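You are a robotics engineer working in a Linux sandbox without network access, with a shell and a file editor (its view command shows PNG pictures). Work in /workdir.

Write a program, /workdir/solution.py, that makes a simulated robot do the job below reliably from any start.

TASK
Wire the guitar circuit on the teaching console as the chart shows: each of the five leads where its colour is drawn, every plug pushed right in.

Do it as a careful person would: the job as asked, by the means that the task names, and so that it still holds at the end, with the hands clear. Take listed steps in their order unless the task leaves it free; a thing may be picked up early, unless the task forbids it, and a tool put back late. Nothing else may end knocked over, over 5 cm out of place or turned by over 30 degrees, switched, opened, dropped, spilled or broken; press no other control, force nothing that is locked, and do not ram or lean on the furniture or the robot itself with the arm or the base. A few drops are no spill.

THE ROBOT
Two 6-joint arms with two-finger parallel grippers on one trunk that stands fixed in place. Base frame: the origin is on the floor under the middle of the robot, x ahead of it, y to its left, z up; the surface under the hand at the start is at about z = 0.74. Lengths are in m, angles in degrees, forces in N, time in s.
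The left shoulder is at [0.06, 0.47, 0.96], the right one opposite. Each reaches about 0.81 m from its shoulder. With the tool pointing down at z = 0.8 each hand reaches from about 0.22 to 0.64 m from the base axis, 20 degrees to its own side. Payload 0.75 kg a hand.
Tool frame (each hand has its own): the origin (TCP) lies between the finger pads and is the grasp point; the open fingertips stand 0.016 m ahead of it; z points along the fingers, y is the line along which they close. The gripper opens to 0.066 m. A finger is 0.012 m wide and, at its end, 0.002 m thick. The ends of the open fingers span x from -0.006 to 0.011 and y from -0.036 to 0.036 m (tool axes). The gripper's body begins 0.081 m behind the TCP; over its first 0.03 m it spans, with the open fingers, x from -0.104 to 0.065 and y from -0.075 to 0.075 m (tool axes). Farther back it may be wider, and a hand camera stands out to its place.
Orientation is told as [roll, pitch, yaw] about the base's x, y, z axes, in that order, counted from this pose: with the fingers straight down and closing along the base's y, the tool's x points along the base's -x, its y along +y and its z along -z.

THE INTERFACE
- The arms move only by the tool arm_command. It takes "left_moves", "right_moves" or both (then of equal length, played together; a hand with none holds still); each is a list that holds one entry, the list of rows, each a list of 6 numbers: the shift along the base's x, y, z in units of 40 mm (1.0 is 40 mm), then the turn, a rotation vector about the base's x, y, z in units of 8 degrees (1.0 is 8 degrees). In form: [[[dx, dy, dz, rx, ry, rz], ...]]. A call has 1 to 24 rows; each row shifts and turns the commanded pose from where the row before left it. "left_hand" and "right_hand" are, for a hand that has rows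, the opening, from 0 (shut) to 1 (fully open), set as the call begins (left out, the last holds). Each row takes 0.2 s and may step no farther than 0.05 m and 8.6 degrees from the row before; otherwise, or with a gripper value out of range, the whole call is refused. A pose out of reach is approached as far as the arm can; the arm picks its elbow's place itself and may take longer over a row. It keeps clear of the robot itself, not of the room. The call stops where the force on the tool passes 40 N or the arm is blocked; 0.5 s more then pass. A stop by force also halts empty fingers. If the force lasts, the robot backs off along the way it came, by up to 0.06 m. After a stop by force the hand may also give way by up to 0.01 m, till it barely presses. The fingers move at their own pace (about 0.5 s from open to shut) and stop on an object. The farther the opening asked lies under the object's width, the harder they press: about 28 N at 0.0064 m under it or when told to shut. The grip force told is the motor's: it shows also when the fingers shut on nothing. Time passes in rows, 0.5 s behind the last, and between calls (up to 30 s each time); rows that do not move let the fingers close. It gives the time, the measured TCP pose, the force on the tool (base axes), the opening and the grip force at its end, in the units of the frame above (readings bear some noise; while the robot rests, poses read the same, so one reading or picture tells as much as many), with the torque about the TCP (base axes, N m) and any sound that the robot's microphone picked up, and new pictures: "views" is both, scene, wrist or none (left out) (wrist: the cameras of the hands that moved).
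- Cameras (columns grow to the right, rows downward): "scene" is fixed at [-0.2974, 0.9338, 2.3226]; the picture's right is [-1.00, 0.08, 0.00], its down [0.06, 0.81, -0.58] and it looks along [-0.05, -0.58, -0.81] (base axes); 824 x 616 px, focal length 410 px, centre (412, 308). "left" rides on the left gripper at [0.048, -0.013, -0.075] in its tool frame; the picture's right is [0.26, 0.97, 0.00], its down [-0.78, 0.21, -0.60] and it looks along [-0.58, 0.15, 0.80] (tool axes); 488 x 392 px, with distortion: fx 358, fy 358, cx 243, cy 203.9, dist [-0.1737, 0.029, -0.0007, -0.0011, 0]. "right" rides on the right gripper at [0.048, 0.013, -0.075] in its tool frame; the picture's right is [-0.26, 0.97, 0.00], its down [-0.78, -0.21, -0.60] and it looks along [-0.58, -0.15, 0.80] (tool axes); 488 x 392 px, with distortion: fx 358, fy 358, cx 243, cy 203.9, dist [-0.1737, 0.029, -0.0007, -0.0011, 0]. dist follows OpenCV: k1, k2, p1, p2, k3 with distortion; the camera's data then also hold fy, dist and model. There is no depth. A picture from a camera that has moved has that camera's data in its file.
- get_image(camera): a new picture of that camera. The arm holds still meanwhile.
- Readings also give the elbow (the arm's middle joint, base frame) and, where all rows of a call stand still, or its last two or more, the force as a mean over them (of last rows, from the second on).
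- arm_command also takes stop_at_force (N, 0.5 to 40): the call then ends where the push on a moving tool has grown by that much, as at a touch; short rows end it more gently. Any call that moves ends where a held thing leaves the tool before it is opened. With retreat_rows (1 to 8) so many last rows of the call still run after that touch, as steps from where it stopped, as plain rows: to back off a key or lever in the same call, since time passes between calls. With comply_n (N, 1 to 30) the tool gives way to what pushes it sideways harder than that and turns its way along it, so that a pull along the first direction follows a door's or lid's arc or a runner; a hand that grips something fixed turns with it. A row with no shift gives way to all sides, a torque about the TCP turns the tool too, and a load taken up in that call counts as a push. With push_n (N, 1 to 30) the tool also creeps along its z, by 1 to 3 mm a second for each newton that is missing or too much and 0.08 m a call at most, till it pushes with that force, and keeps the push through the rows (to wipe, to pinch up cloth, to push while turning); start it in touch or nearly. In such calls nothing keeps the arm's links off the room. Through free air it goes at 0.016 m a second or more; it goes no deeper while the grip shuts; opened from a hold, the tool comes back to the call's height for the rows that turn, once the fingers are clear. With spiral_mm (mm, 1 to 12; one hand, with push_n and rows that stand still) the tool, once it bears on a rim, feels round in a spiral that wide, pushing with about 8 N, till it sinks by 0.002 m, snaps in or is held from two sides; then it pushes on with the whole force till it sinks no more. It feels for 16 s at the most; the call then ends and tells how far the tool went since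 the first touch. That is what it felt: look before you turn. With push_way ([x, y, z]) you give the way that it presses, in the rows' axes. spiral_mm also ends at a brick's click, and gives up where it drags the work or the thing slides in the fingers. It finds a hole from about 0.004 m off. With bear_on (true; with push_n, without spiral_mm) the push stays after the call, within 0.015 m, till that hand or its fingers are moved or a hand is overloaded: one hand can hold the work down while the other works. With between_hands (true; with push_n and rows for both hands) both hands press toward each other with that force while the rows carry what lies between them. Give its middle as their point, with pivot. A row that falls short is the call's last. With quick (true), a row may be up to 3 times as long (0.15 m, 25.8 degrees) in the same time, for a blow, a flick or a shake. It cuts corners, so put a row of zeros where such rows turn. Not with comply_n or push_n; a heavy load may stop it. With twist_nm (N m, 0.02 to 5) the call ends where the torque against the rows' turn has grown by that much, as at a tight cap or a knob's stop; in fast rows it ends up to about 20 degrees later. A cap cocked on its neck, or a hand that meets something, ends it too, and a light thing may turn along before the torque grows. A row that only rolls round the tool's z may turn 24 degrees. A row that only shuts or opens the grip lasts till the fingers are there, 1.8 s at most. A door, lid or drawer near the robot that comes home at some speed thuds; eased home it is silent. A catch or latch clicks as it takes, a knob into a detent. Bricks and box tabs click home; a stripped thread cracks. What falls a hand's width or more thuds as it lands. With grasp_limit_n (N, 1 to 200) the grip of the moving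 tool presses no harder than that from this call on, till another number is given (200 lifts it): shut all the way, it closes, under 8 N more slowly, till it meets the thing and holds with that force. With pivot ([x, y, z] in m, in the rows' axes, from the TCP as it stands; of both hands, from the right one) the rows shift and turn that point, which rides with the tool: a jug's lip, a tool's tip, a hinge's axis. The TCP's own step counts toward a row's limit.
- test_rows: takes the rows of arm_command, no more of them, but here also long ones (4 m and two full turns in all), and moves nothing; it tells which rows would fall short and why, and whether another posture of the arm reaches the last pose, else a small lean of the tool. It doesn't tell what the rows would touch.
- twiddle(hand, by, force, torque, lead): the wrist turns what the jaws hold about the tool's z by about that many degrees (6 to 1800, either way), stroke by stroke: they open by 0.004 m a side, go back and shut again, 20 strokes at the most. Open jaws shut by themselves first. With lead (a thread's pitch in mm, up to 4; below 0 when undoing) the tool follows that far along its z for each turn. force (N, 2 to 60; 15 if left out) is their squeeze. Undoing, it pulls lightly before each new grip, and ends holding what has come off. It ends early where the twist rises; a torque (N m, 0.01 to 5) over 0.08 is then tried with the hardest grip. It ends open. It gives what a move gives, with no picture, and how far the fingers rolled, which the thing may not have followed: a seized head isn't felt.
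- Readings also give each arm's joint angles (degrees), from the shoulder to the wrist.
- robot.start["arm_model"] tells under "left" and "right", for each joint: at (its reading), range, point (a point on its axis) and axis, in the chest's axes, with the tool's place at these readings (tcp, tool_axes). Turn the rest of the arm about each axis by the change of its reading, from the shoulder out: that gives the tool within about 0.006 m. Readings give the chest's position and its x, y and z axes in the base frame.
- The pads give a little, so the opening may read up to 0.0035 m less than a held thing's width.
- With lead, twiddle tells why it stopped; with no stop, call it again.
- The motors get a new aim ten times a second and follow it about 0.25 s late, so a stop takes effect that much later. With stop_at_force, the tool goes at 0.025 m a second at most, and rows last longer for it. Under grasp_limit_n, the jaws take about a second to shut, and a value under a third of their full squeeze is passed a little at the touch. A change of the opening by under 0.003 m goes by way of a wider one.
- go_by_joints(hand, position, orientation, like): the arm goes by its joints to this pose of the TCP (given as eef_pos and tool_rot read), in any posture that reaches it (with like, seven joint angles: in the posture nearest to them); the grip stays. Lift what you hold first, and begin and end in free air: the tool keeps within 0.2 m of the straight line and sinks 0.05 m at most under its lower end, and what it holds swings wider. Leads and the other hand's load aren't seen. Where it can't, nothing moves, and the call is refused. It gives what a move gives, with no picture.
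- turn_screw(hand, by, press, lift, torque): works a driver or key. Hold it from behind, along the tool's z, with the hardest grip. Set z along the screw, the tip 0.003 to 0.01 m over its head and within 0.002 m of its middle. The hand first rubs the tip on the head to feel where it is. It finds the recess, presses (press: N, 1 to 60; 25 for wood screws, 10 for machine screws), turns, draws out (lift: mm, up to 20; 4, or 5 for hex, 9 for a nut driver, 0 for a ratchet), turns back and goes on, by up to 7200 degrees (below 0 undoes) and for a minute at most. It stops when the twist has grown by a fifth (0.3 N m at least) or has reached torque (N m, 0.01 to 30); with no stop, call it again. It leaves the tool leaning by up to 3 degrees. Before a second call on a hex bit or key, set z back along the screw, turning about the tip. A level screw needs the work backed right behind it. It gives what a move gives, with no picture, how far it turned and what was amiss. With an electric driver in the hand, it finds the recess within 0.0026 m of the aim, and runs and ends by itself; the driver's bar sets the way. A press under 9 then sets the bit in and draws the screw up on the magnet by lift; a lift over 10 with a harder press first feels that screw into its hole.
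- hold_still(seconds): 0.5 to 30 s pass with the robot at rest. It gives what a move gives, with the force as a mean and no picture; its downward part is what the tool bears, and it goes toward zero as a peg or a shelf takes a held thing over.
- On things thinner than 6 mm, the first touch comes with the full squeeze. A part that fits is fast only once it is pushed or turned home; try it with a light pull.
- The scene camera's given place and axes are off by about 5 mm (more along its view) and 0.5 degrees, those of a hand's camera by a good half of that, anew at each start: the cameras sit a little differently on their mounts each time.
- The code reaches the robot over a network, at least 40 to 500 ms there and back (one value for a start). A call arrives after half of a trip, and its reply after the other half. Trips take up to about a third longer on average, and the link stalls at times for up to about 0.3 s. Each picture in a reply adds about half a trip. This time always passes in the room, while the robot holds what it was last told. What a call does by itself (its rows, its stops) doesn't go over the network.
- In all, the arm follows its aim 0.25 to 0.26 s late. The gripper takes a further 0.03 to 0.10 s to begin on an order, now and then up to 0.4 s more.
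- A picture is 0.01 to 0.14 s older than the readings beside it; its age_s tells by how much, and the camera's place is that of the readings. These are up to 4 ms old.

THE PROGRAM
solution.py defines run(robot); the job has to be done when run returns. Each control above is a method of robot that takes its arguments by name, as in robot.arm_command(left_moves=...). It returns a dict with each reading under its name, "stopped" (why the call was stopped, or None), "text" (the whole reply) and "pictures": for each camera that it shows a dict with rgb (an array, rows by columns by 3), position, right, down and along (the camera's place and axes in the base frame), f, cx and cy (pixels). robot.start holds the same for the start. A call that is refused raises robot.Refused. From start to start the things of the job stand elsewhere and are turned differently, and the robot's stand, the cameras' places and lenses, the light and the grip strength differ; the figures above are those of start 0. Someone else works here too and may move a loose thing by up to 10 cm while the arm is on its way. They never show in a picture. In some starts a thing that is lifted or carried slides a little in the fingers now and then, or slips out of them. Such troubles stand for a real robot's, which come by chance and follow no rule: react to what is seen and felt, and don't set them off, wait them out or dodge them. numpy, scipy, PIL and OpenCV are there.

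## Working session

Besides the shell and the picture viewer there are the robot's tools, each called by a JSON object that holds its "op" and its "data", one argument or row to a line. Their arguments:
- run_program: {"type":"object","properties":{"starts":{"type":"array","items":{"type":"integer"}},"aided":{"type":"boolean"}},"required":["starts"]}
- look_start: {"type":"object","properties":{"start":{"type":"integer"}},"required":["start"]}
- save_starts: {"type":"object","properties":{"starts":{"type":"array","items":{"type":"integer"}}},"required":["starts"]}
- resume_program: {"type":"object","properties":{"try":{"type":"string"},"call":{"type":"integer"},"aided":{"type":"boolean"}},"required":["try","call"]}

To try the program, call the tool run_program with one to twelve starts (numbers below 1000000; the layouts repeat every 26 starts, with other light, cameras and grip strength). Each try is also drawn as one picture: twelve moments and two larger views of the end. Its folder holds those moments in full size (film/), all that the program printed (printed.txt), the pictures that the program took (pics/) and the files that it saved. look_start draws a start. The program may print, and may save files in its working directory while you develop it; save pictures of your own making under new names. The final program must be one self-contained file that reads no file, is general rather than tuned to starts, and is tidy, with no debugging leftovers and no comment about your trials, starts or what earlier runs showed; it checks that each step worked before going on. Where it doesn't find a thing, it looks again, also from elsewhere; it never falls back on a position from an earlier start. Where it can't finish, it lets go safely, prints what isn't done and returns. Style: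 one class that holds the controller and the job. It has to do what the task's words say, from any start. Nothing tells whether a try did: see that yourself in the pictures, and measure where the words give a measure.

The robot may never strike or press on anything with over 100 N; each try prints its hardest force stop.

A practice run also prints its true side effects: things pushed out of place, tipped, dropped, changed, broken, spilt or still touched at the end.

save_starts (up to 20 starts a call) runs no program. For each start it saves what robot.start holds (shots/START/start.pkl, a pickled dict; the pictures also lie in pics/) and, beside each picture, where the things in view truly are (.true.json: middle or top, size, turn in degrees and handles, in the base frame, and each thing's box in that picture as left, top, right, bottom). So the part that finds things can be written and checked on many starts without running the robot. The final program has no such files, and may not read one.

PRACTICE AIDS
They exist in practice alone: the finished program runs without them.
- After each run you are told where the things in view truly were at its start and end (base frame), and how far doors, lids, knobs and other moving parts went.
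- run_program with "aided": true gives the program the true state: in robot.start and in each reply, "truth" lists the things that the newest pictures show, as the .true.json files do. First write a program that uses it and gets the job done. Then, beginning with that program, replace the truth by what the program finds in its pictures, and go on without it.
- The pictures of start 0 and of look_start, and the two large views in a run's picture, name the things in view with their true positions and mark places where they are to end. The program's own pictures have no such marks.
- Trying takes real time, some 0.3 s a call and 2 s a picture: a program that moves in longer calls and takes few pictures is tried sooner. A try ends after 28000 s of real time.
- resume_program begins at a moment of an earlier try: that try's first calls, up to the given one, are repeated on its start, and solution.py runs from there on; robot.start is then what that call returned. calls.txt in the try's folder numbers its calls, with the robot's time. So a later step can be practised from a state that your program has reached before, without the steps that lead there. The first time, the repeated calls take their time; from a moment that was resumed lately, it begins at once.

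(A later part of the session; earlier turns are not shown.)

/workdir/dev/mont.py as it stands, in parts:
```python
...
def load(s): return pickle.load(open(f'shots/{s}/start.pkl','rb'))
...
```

View /workdir/dev/m0.png

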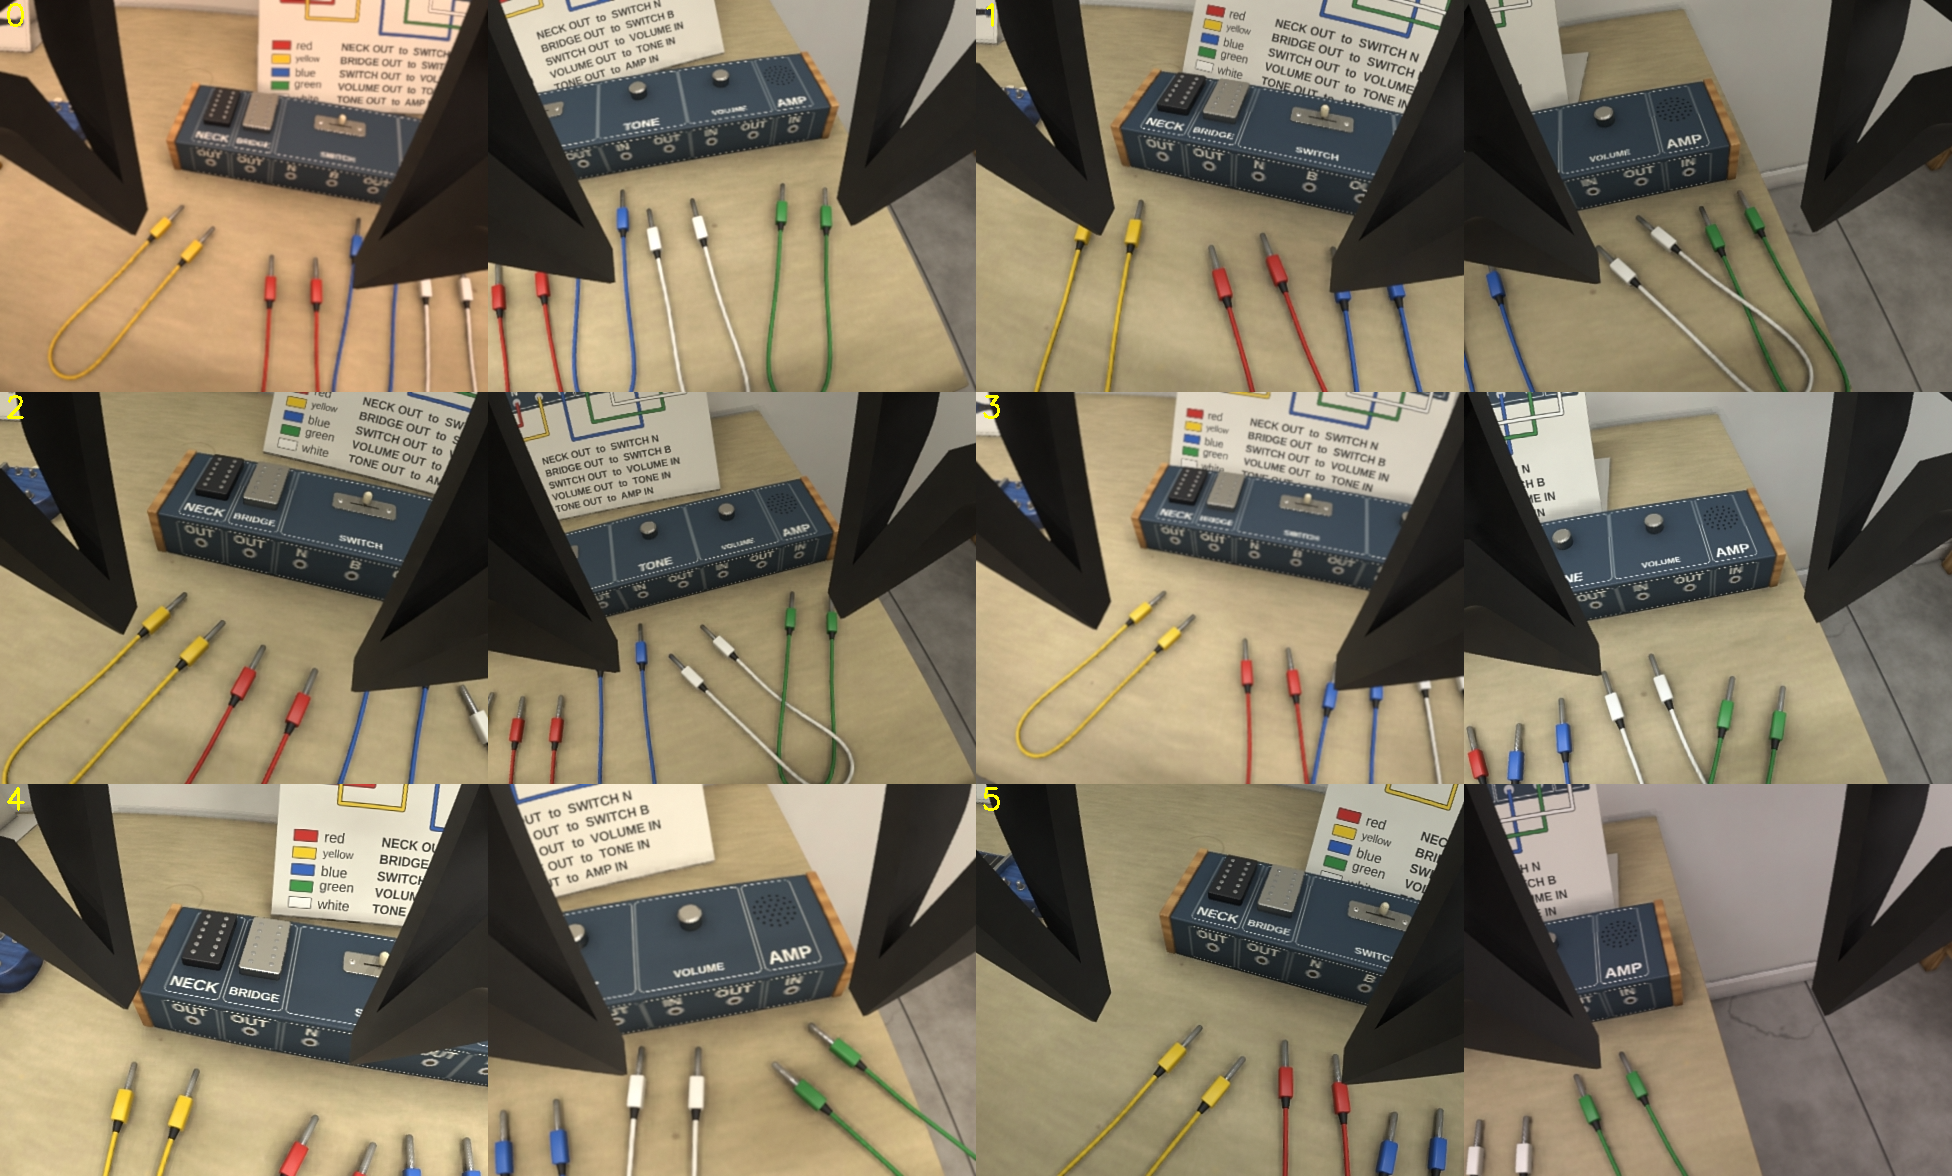

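View /workdir/dev/scenes.png

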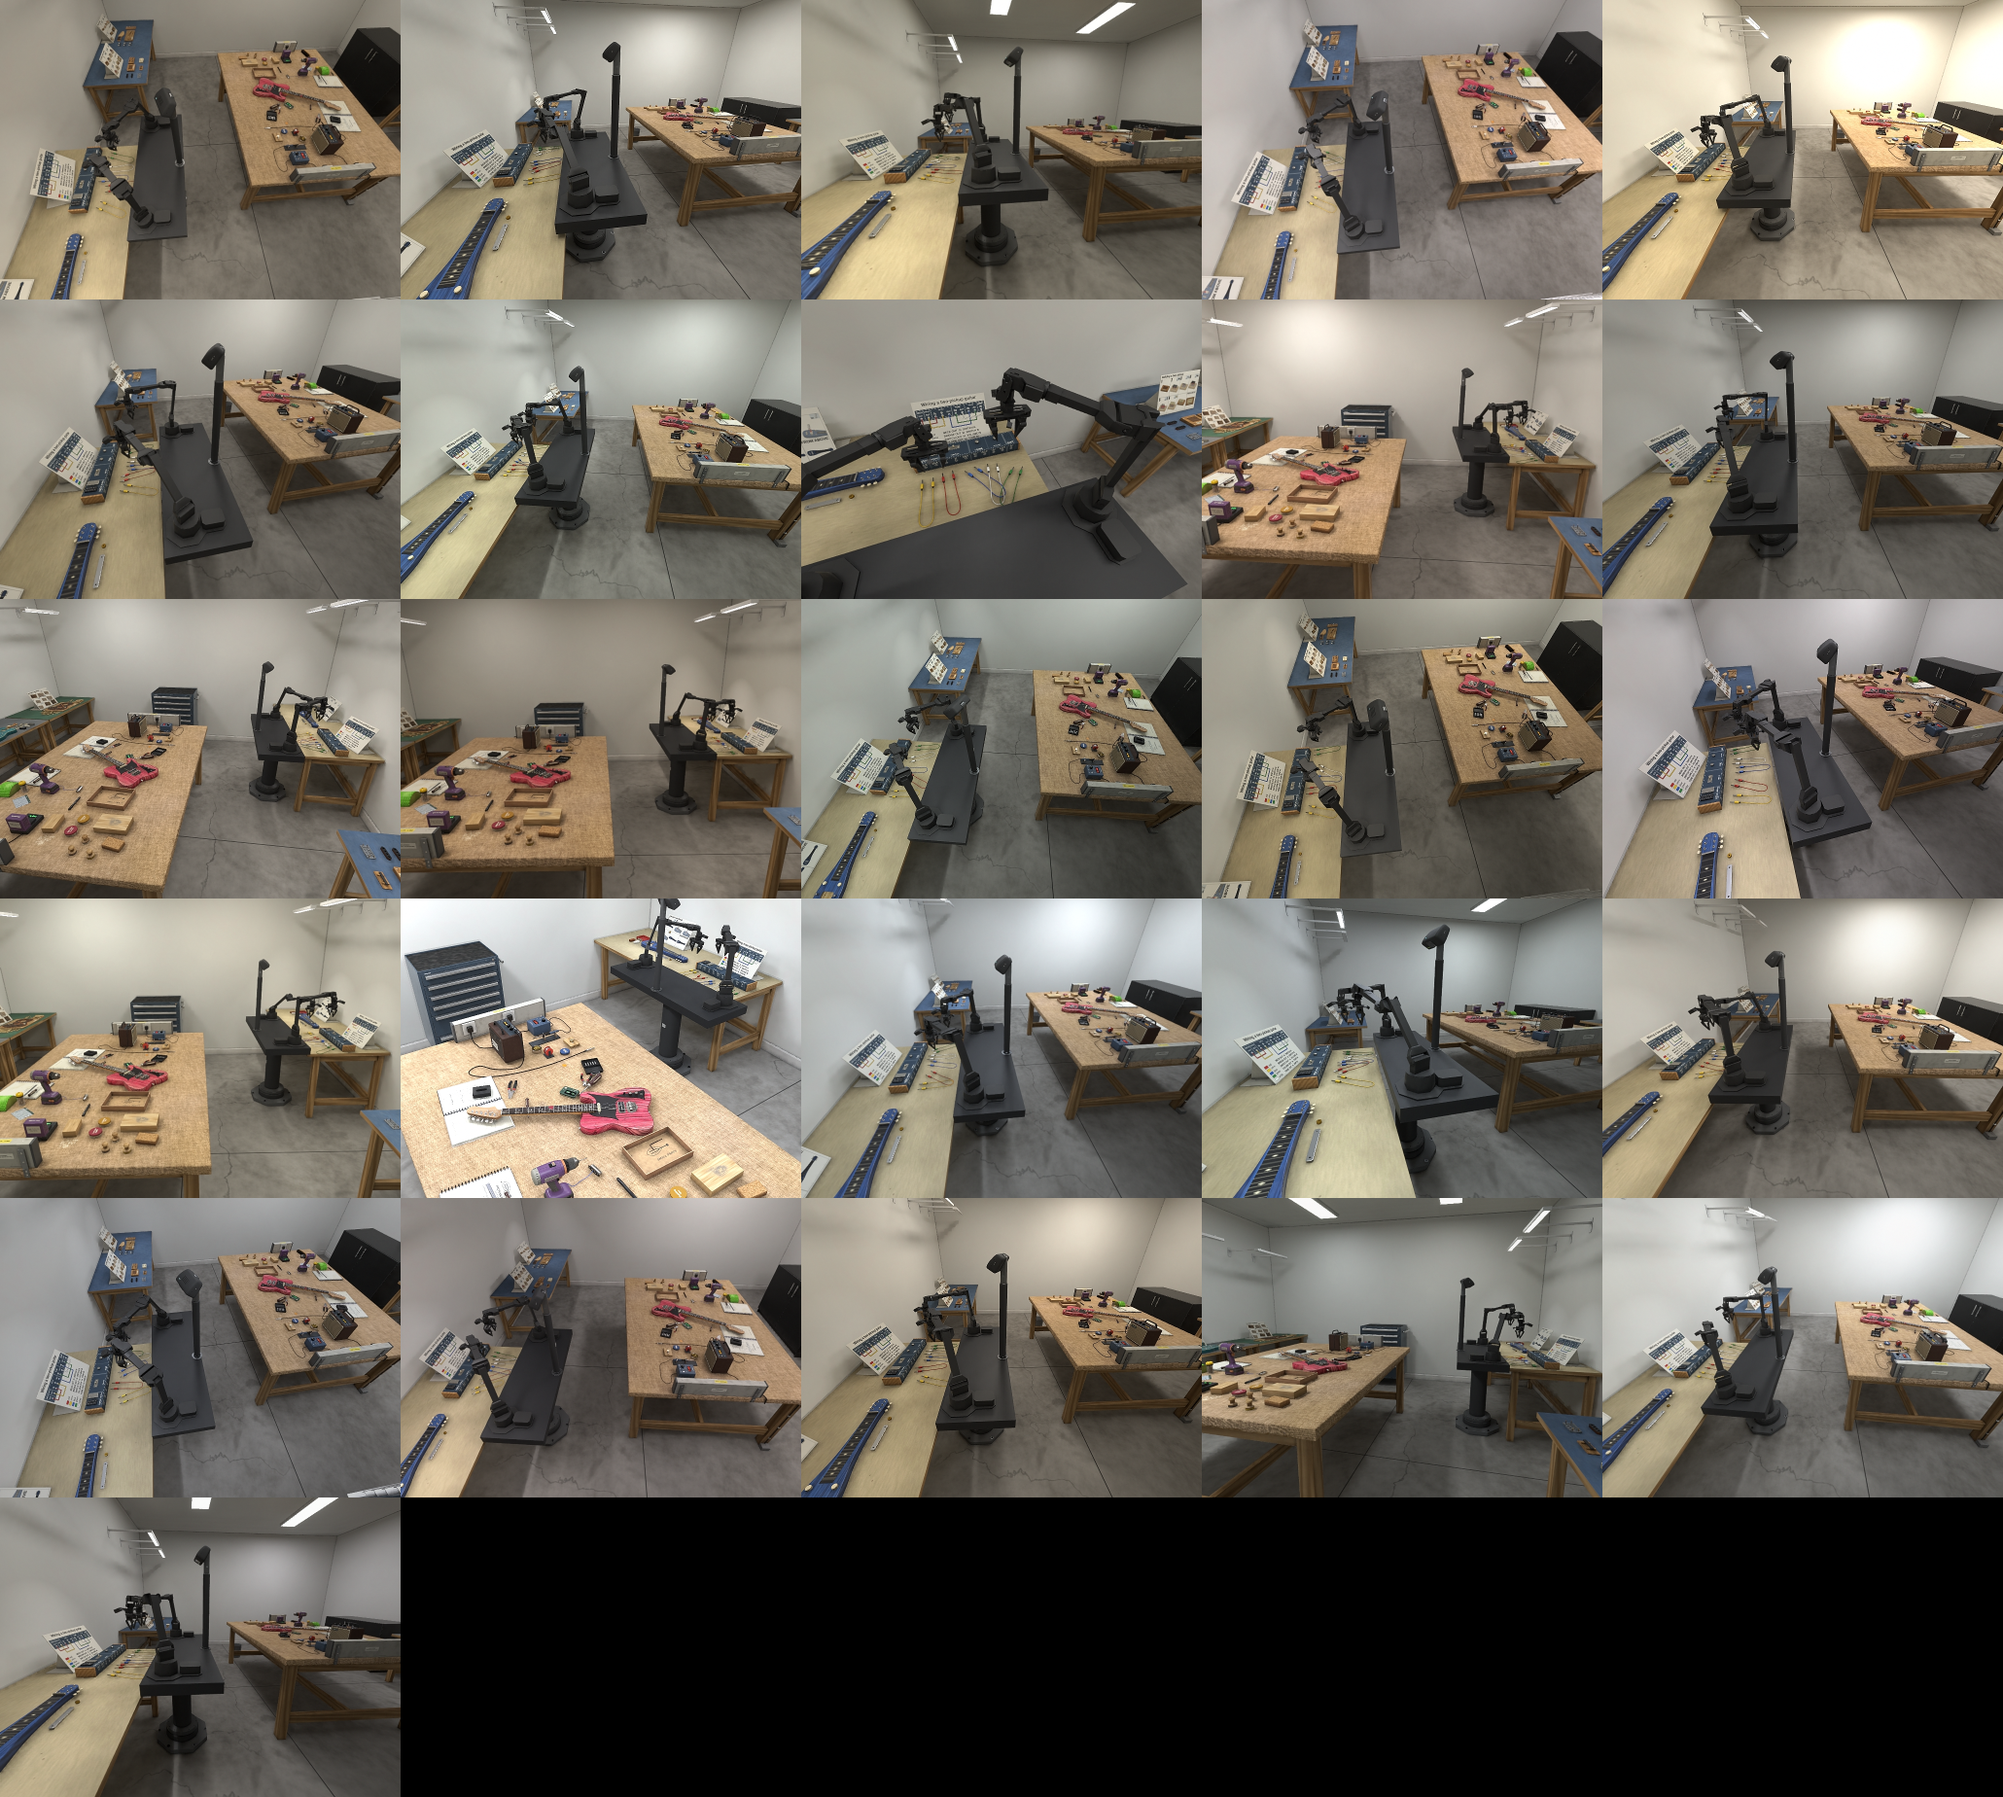

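View /workdir/dev/m6.png

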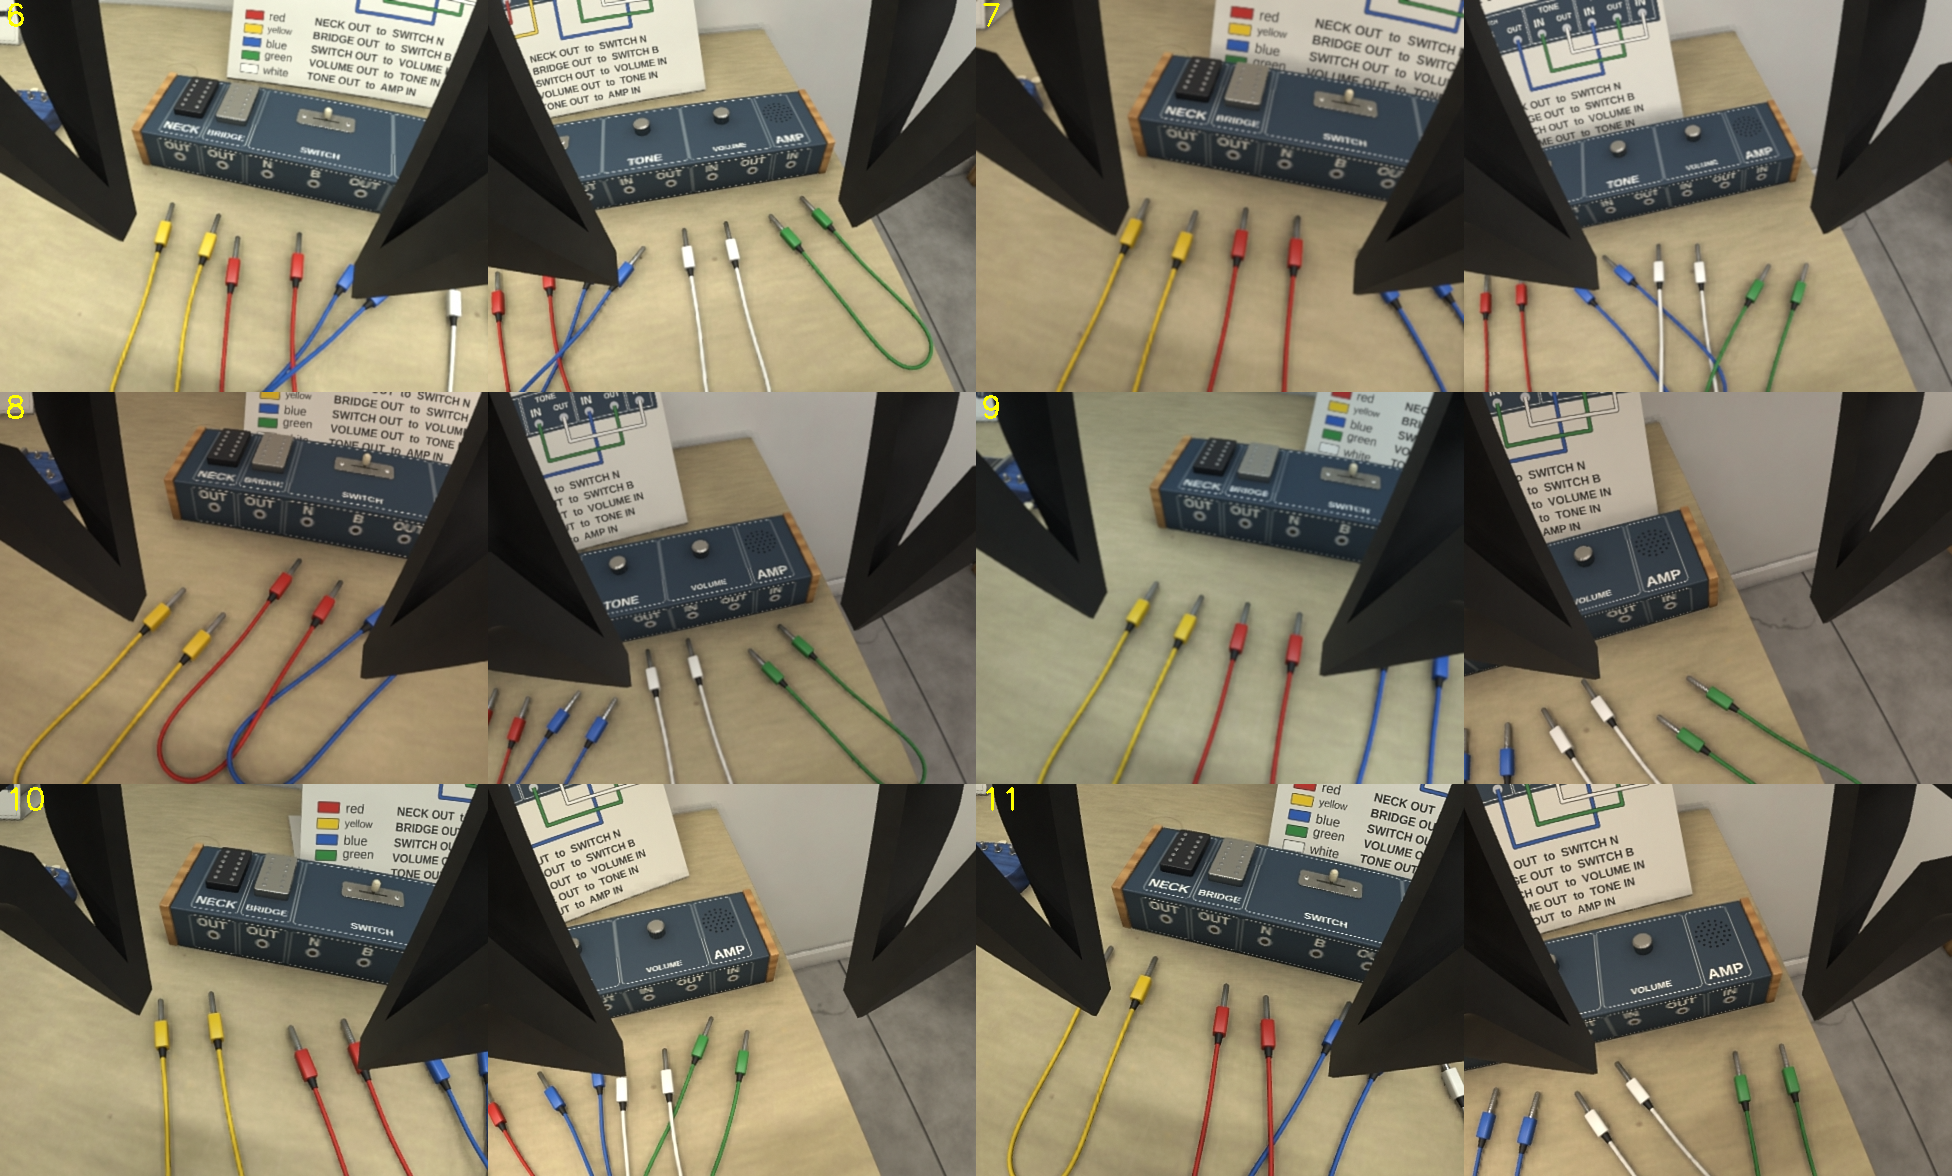

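View /workdir/dev/m12.png

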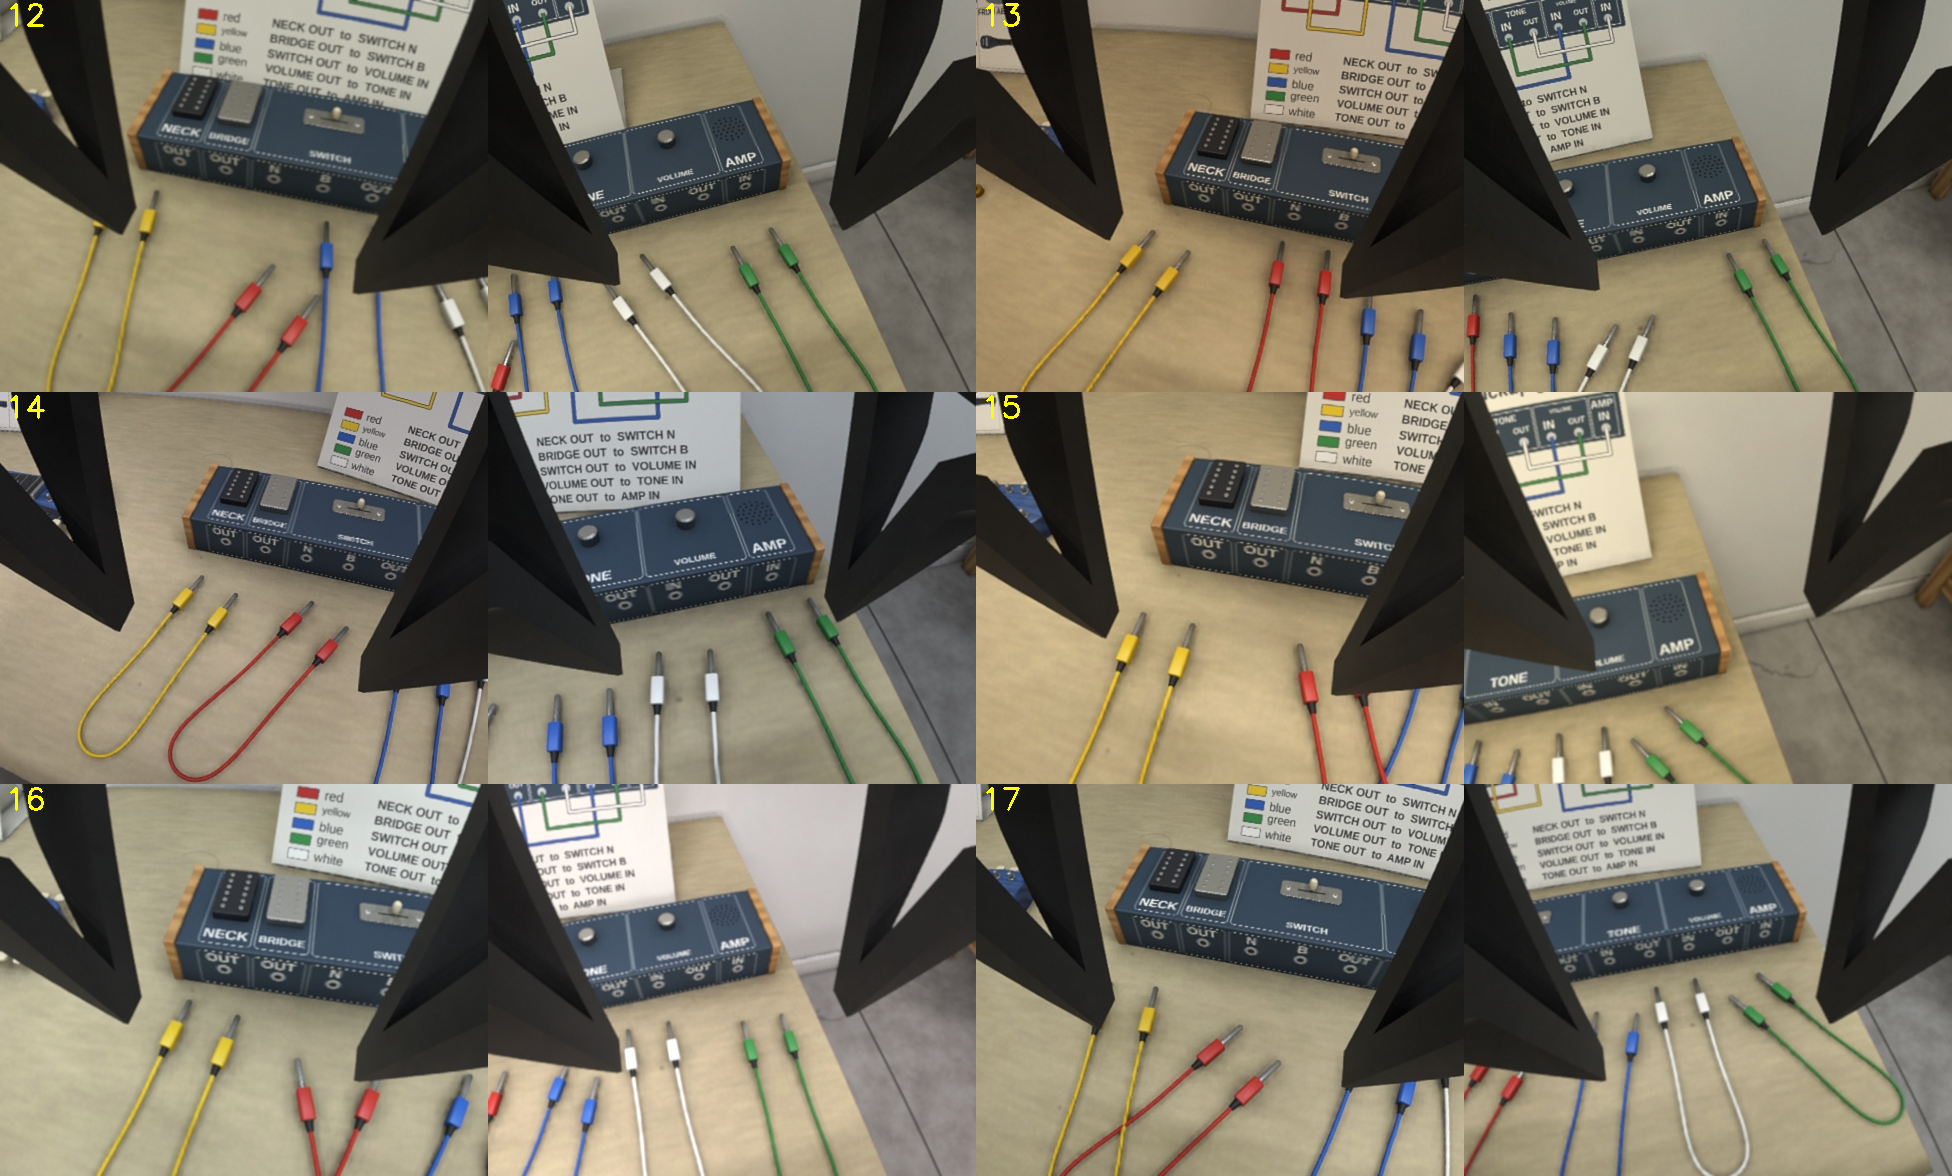

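View /workdir/dev/m18.png

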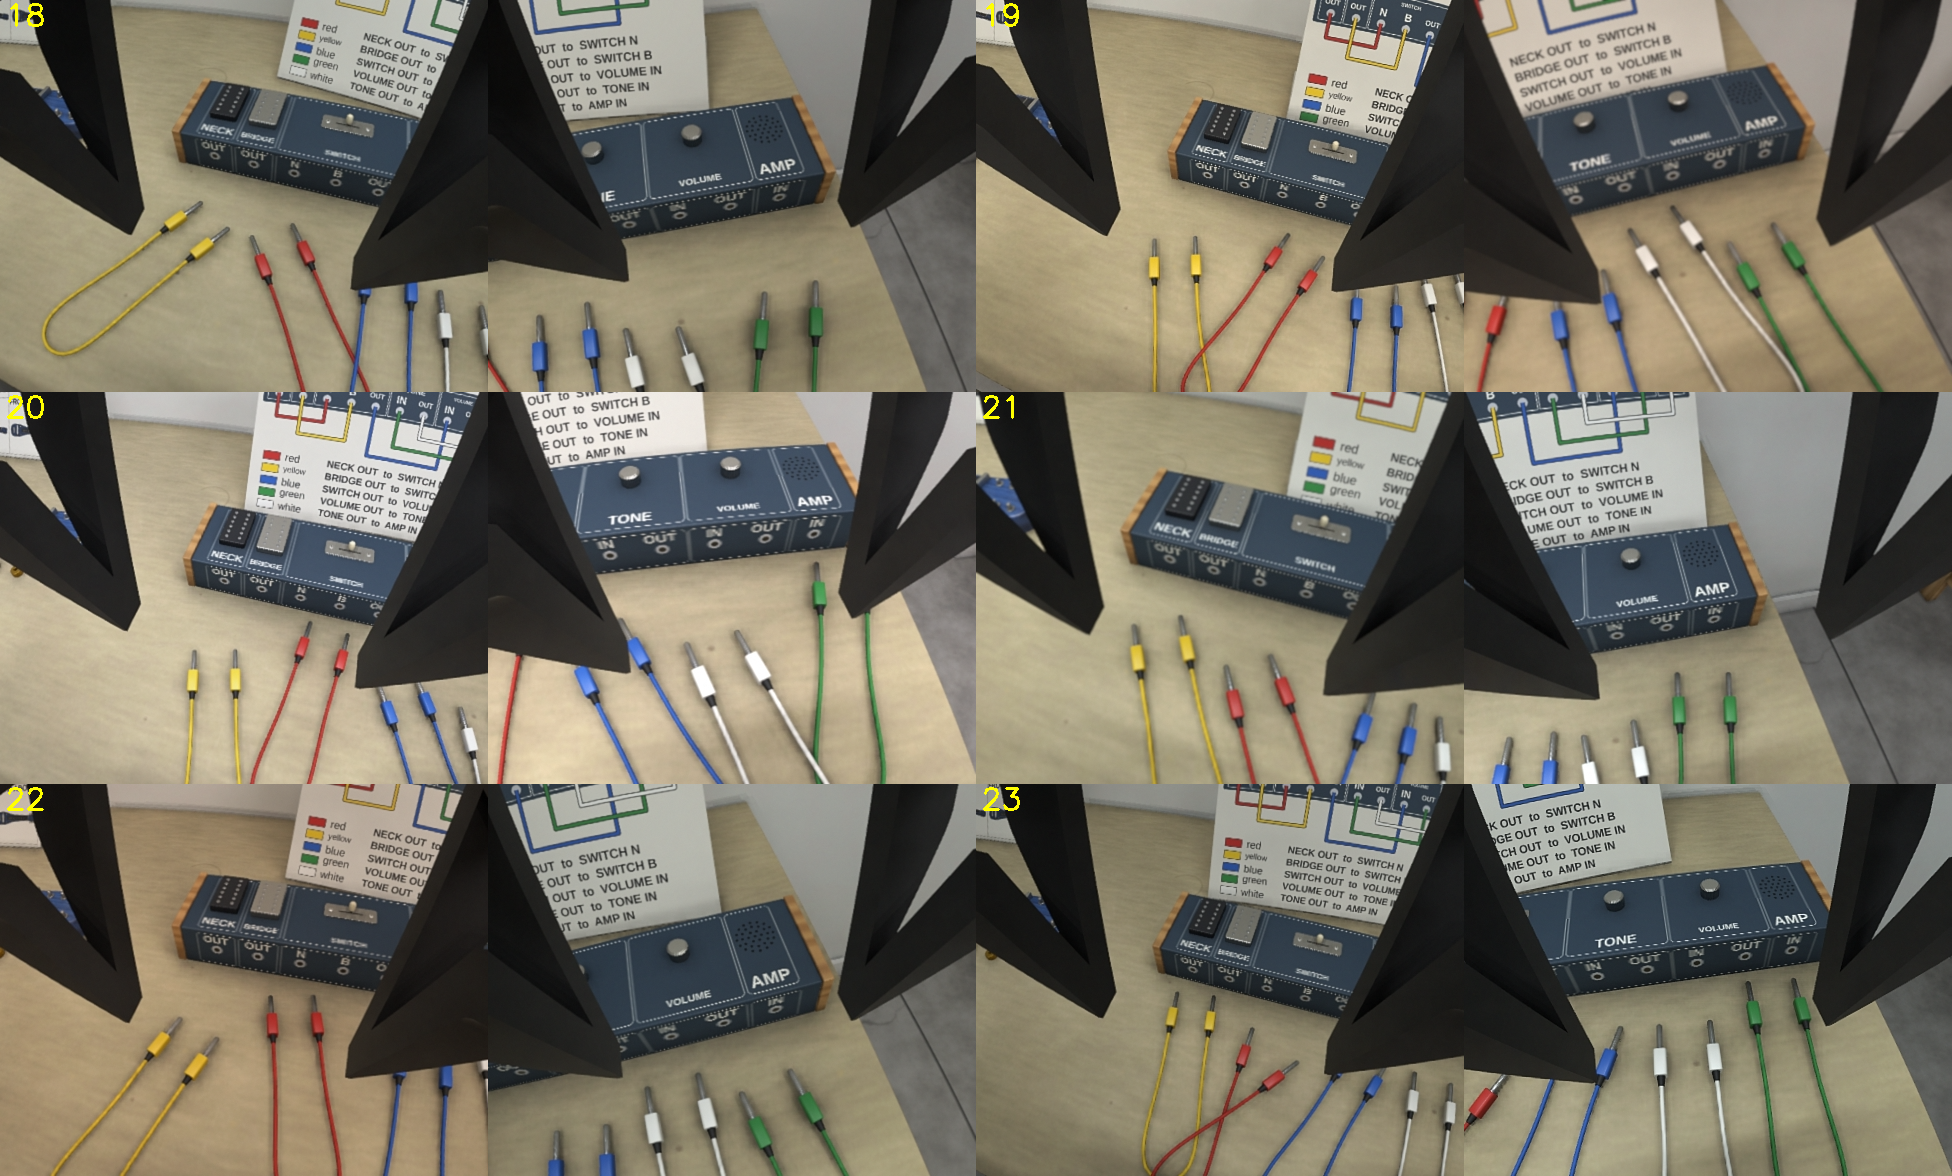

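```bash
cd /workdir; cat > dev/tr.py <<'E'
import json,numpy as np
for s in range(26):
    T={}
    for c in('scene','left','right'):
        for t in json.load(open(f'shots/{s}/pics/000_{c}.true.json'))['things']:
            T[(t['name'],tuple(t['centre']))]=t
    names=set(k[0] for k in T)
    print(s,' '.join(f"{k[0][0]}({k[1][0]:.2f},{k[1][1]:.2f},{t['yaw']+90:.0f})" for k,t in T.items() if 'plug' in k[0]), [n for n in names if 'plug' not in n and 'lead' not in n], max(k[1][2] for k in T))
E
python3 dev/tr.py
```

```text
0 r(0.40,0.18,8) r(0.41,0.12,8) y(0.45,0.33,-25) y(0.43,0.28,-25) b(0.48,0.08,-2) b(0.47,0.03,-2) g(0.44,-0.16,-19) g(0.42,-0.21,-19) w(0.44,-0.01,4) w(0.44,-0.06,4) [] 0.746
1 r(0.38,-0.01,31) r(0.41,-0.06,31) y(0.40,0.14,13) y(0.41,0.09,13) b(0.41,-0.12,16) b(0.42,-0.17,16) g(0.42,-0.42,7) g(0.43,-0.47,6) w(0.41,-0.31,34) w(0.43,-0.36,34) [] 0.747
2 r(0.42,0.10,-11) r(0.41,0.05,-11) y(0.46,0.20,-23) y(0.44,0.15,-23) b(0.48,-0.02,-6) b(0.48,-0.07,-6) g(0.47,-0.27,-25) g(0.45,-0.32,-23) w(0.43,-0.12,30) w(0.46,-0.17,28) [] 0.747
3 r(0.40,0.06,16) r(0.40,0.00,18) y(0.44,0.20,-28) y(0.42,0.15,-28) b(0.39,-0.04,-4) b(0.41,-0.09,1) g(0.40,-0.26,-25) g(0.38,-0.31,-26) w(0.44,-0.15,11) w(0.45,-0.20,10) [] 0.747
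4 r(0.40,0.12,-18) r(0.39,0.07,-17) y(0.41,0.28,7) y(0.42,0.23,-3) b(0.40,0.03,4) b(0.40,-0.03,4) g(0.41,-0.25,35) g(0.44,-0.29,35) w(0.44,-0.10,-11) w(0.43,-0.16,-11) [] 0.746
5 r(0.44,-0.02,14) r(0.44,-0.07,17) y(0.43,0.08,-20) y(0.41,0.03,-20) b(0.40,-0.13,-4) b(0.41,-0.17,0) g(0.44,-0.34,17) g(0.46,-0.40,17) w(0.41,-0.22,-5) w(0.41,-0.28,-5) [] 0.747
6 r(0.43,0.19,9) r(0.45,0.12,7) y(0.46,0.28,7) y(0.45,0.22,1) b(0.45,0.06,-47) b(0.44,0.03,86) g(0.45,-0.17,21) g(0.47,-0.23,21) w(0.45,-0.05,-1) w(0.45,-0.10,-1) [] 0.759
7 r(0.46,0.11,2) r(0.46,0.05,2) y(0.45,0.21,-3) y(0.45,0.16,-3) b(0.44,-0.03,36) b(0.46,-0.09,37) g(0.40,-0.26,-45) g(0.38,-0.31,-37) w(0.45,-0.14,-8) w(0.44,-0.19,-8) [] 0.747
8 r(0.47,-0.01,-19) r(0.45,-0.06,-19) y(0.41,0.10,-21) y(0.39,0.05,-21) b(0.45,-0.12,-40) b(0.43,-0.17,-37) g(0.46,-0.37,27) g(0.48,-0.42,27) w(0.49,-0.23,3) w(0.49,-0.29,3) [] 0.747
9 r(0.42,0.01,1) r(0.42,-0.05,1) y(0.42,0.11,-5) y(0.41,0.06,-5) b(0.44,-0.14,-6) b(0.43,-0.19,-6) g(0.40,-0.38,37) g(0.43,-0.42,37) w(0.44,-0.25,22) w(0.46,-0.30,22) [] 0.746
10 r(0.43,0.07,30) r(0.45,0.02,27) y(0.43,0.21,23) y(0.45,0.16,23) b(0.46,-0.06,-64) b(0.47,-0.12,179) g(0.48,-0.25,-34) g(0.45,-0.29,-26) w(0.45,-0.14,-7) w(0.45,-0.20,-6) [] 0.759
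11 r(0.46,0.10,8) r(0.46,0.06,14) y(0.47,0.24,1) y(0.47,0.19,1) b(0.48,-0.01,-17) b(0.46,-0.06,-20) g(0.45,-0.29,-6) g(0.45,-0.35,-6) w(0.45,-0.13,26) w(0.48,-0.18,26) [] 0.747
12 r(0.42,0.07,-25) r(0.40,0.02,-25) y(0.47,0.26,7) y(0.48,0.20,7) b(0.48,0.01,6) b(0.49,-0.05,6) g(0.44,-0.28,11) g(0.45,-0.33,11) w(0.44,-0.12,25) w(0.47,-0.17,25) [] 0.746
13 r(0.48,0.08,1) r(0.49,0.03,1) y(0.46,0.25,-16) y(0.45,0.20,-16) b(0.45,-0.02,0) b(0.44,-0.08,-5) g(0.47,-0.31,10) g(0.48,-0.37,10) w(0.42,-0.13,-37) w(0.42,-0.18,-33) [] 0.747
14 r(0.46,0.07,-28) r(0.44,0.03,-28) y(0.46,0.22,-16) y(0.45,0.16,-16) b(0.43,-0.06,-4) b(0.43,-0.11,-4) g(0.48,-0.30,7) g(0.48,-0.35,7) w(0.46,-0.16,-10) w(0.45,-0.22,-10) [] 0.746
15 r(0.44,-0.03,18) r(0.45,-0.07,17) y(0.44,0.14,-1) y(0.44,0.09,-1) b(0.48,-0.14,-14) b(0.47,-0.19,-19) g(0.46,-0.35,33) g(0.48,-0.40,33) w(0.47,-0.25,-3) w(0.47,-0.30,-3) [] 0.747
16 r(0.43,0.14,197) r(0.44,0.08,161) y(0.48,0.28,-9) y(0.47,0.22,-9) b(0.44,-0.00,-25) b(0.41,-0.04,-19) g(0.44,-0.24,-3) g(0.44,-0.30,-3) w(0.46,-0.10,-1) w(0.46,-0.15,-1) [] 0.748
17 r(0.43,0.14,-34) r(0.40,0.09,-34) y(0.45,0.28,6) y(0.45,0.22,6) b(0.45,-0.00,-15) b(0.43,-0.06,-15) g(0.44,-0.20,30) g(0.46,-0.25,30) w(0.47,-0.09,2) w(0.47,-0.15,2) [] 0.746
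18 r(0.42,0.04,35) r(0.45,-0.01,35) y(0.45,0.15,-30) y(0.42,0.11,-30) b(0.43,-0.09,3) b(0.44,-0.14,4) g(0.42,-0.31,-19) g(0.41,-0.36,-18) w(0.41,-0.18,8) w(0.40,-0.23,11) [] 0.747
19 r(0.47,0.17,-18) r(0.45,0.11,-21) y(0.40,0.32,23) y(0.42,0.27,21) b(0.42,0.05,4) b(0.43,-0.00,4) g(0.42,-0.14,8) g(0.43,-0.19,8) w(0.47,-0.05,16) w(0.48,-0.10,16) [] 0.746
20 r(0.49,0.16,-6) r(0.48,0.11,-6) y(0.40,0.29,17) y(0.42,0.24,17) b(0.42,0.04,25) b(0.45,-0.01,25) g(0.49,-0.20,-13) w(0.41,-0.07,16) w(0.42,-0.12,18) [] 0.747
21 r(0.41,0.07,29) r(0.44,0.03,33) y(0.43,0.18,30) y(0.46,0.14,30) b(0.42,-0.07,-12) b(0.42,-0.11,-8) g(0.46,-0.25,-9) g(0.45,-0.30,-13) w(0.41,-0.15,5) w(0.42,-0.20,1) [] 0.747
22 r(0.47,0.05,14) r(0.48,-0.00,14) y(0.41,0.17,-17) y(0.40,0.12,-17) b(0.45,-0.11,-4) b(0.44,-0.16,-4) g(0.44,-0.31,9) g(0.45,-0.36,9) w(0.47,-0.21,1) w(0.47,-0.26,1) [] 0.746
23 r(0.45,0.18,178) r(0.43,0.13,143) y(0.48,0.30,10) y(0.49,0.24,10) b(0.47,0.05,-21) b(0.46,0.01,-23) g(0.49,-0.15,-5) g(0.48,-0.20,-5) w(0.45,-0.04,-4) w(0.45,-0.10,-4) [] 0.747
24 r(0.45,0.10,-10) r(0.44,0.04,-10) y(0.47,0.22,-6) y(0.46,0.17,-6) b(0.42,-0.01,-7) b(0.41,-0.06,-7) g(0.42,-0.29,-16) g(0.41,-0.34,-16) w(0.48,-0.14,-1) w(0.48,-0.19,-1) [] 0.746
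25 r(0.44,0.15,8) r(0.45,0.10,8) y(0.44,0.28,-17) y(0.43,0.23,-17) b(0.43,0.05,2) b(0.43,-0.00,2) g(0.43,-0.22,-6) g(0.42,-0.28,-6) w(0.45,-0.09,-9) w(0.44,-0.14,-9) [] 0.746
```

```bash
cd /workdir; cat > dev/lib0.py <<'E'
import numpy as np, pickle, os, cv2
from scipy.spatial.transform import Rotation as Rot
R0=np.diag([-1.,1,-1])
def toolR(rpy): return Rot.from_euler('xyz',rpy,degrees=True).as_matrix()@R0
class X:
    def __init__(s,robot):
        s.r=robot; s.o=robot.start; s.log=[]
        s.cp={h:np.array(s.o[h+'_eef_pos']) for h in('left','right')}
        s.cR={h:toolR(s.o[h+'_tool_rot']) for h in('left','right')}
    def rec(s,o,tag,h=None):
        s.o=o
        s.log.append(dict(tag=tag,h=h,o=dict(o),cp={k:v.copy() for k,v in s.cp.items()},cR={k:v.copy() for k,v in s.cR.items()}))
        if h:
            e=Rot.from_matrix(toolR(o[h+'_tool_rot'])@s.cR[h].T).as_rotvec(degrees=True)
            print(len(s.log)-1,tag,h,'t',o['time'],'cmd',s.cp[h].round(4),'err',((np.array(o[h+'_eef_pos'])-s.cp[h])*1000).round(1),'rerr',e.round(1),'F',o[h+'_force'],'w',o[h+'_width'],o[h+'_grasp_force'],o['stopped'])
    def go(s,h,p=None,rpy=None,grip=None,step=0.03,rstep=6,views='none',still=0,tag='',R=None,**kw):
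        p=s.cp[h] if p is None else np.array(p,float)
        if R is None: R=s.cR[h] if rpy is None else toolR(rpy)
        d=p-s.cp[h]; rv=Rot.from_matrix(R@s.cR[h].T).as_rotvec(degrees=True)
        n=int(max(1,np.ceil(np.linalg.norm(d)/step),np.ceil(np.linalg.norm(rv)/rstep)))
        n=min(n,24-still)
        rows=[list(np.r_[d/n/0.04,rv/n/8])]*n+[[0]*6]*still
        a={h+'_moves':[rows],'views':views}; a.update(kw)
        if grip is not None: a[h+'_hand']=grip
        o=s.r.arm_command(**a); s.cp[h]=p.copy(); s.cR[h]=R; s.rec(o,tag,h); return o
    def img(s,c,tag=''):
        o=s.r.get_image(camera=c); s.rec(o,tag); return o
    def save(s): pickle.dump(s.log,open('log.pkl','wb'))
E
cat dev/lib0.py > solution.py; cat >> solution.py <<'E'
def run(robot):
    print(os.getcwd(), [m for m in dir(robot) if not m.startswith('_')])
    x=X(robot)
    try:
        x.go('left',[0.30,0.33,1.0],[0,0,0],grip=0.0,views='wrist',tag='shut',still=2)
        print(x.o['text'])
        h='right'
        x.go(h,tag='still')
        x.go(h,tag='still')
        x.go(h,[0.40,-0.05,1.0],[0,-20,0],views='wrist',tag='chart')
        x.go(h,[0.42,0.05,0.95],[0,-35,15],views='wrist',tag='chart')
        for y in(0.2,0.1,0.0,-0.1,-0.2):
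            x.go(h,[0.44,y,0.86],[0,-20,15],views='wrist',tag='front',still=1)
        for y in(-0.2,-0.1,0,0.1):
            x.go(h,[0.50,y,0.90],[0,10,0],views='wrist',tag='top',still=1)
        x.go(h,[0.44,-0.062,0.85],[0,0,4],views='wrist',tag='over',grip=0.6,still=1)
        x.go(h,[0.44,-0.062,0.80],[0,0,4],views='wrist',tag='over',still=1)
        x.go(h,[0.435,-0.062,0.775],[0,0,4],views='wrist',tag='over',still=1)
        x.go(h,[0.435,-0.062,0.758],[0,0,4],views='wrist',tag='over',still=1,step=0.005)
        x.go(h,grip=0,still=4,views='wrist',tag='shut')
        x.go(h,[0.435,-0.062,0.80],views='wrist',tag='lift',still=1)
        x.go(h,[0.48,-0.062,0.775],views='wrist',tag='near',still=1)
        print(x.o['truth'])
        x.go('left',[0.45,0.15,0.88],[0,-10,-70],grip=1,views='both',tag='other',still=1)
    finally: x.save()
E
```

```text
(no output)
```

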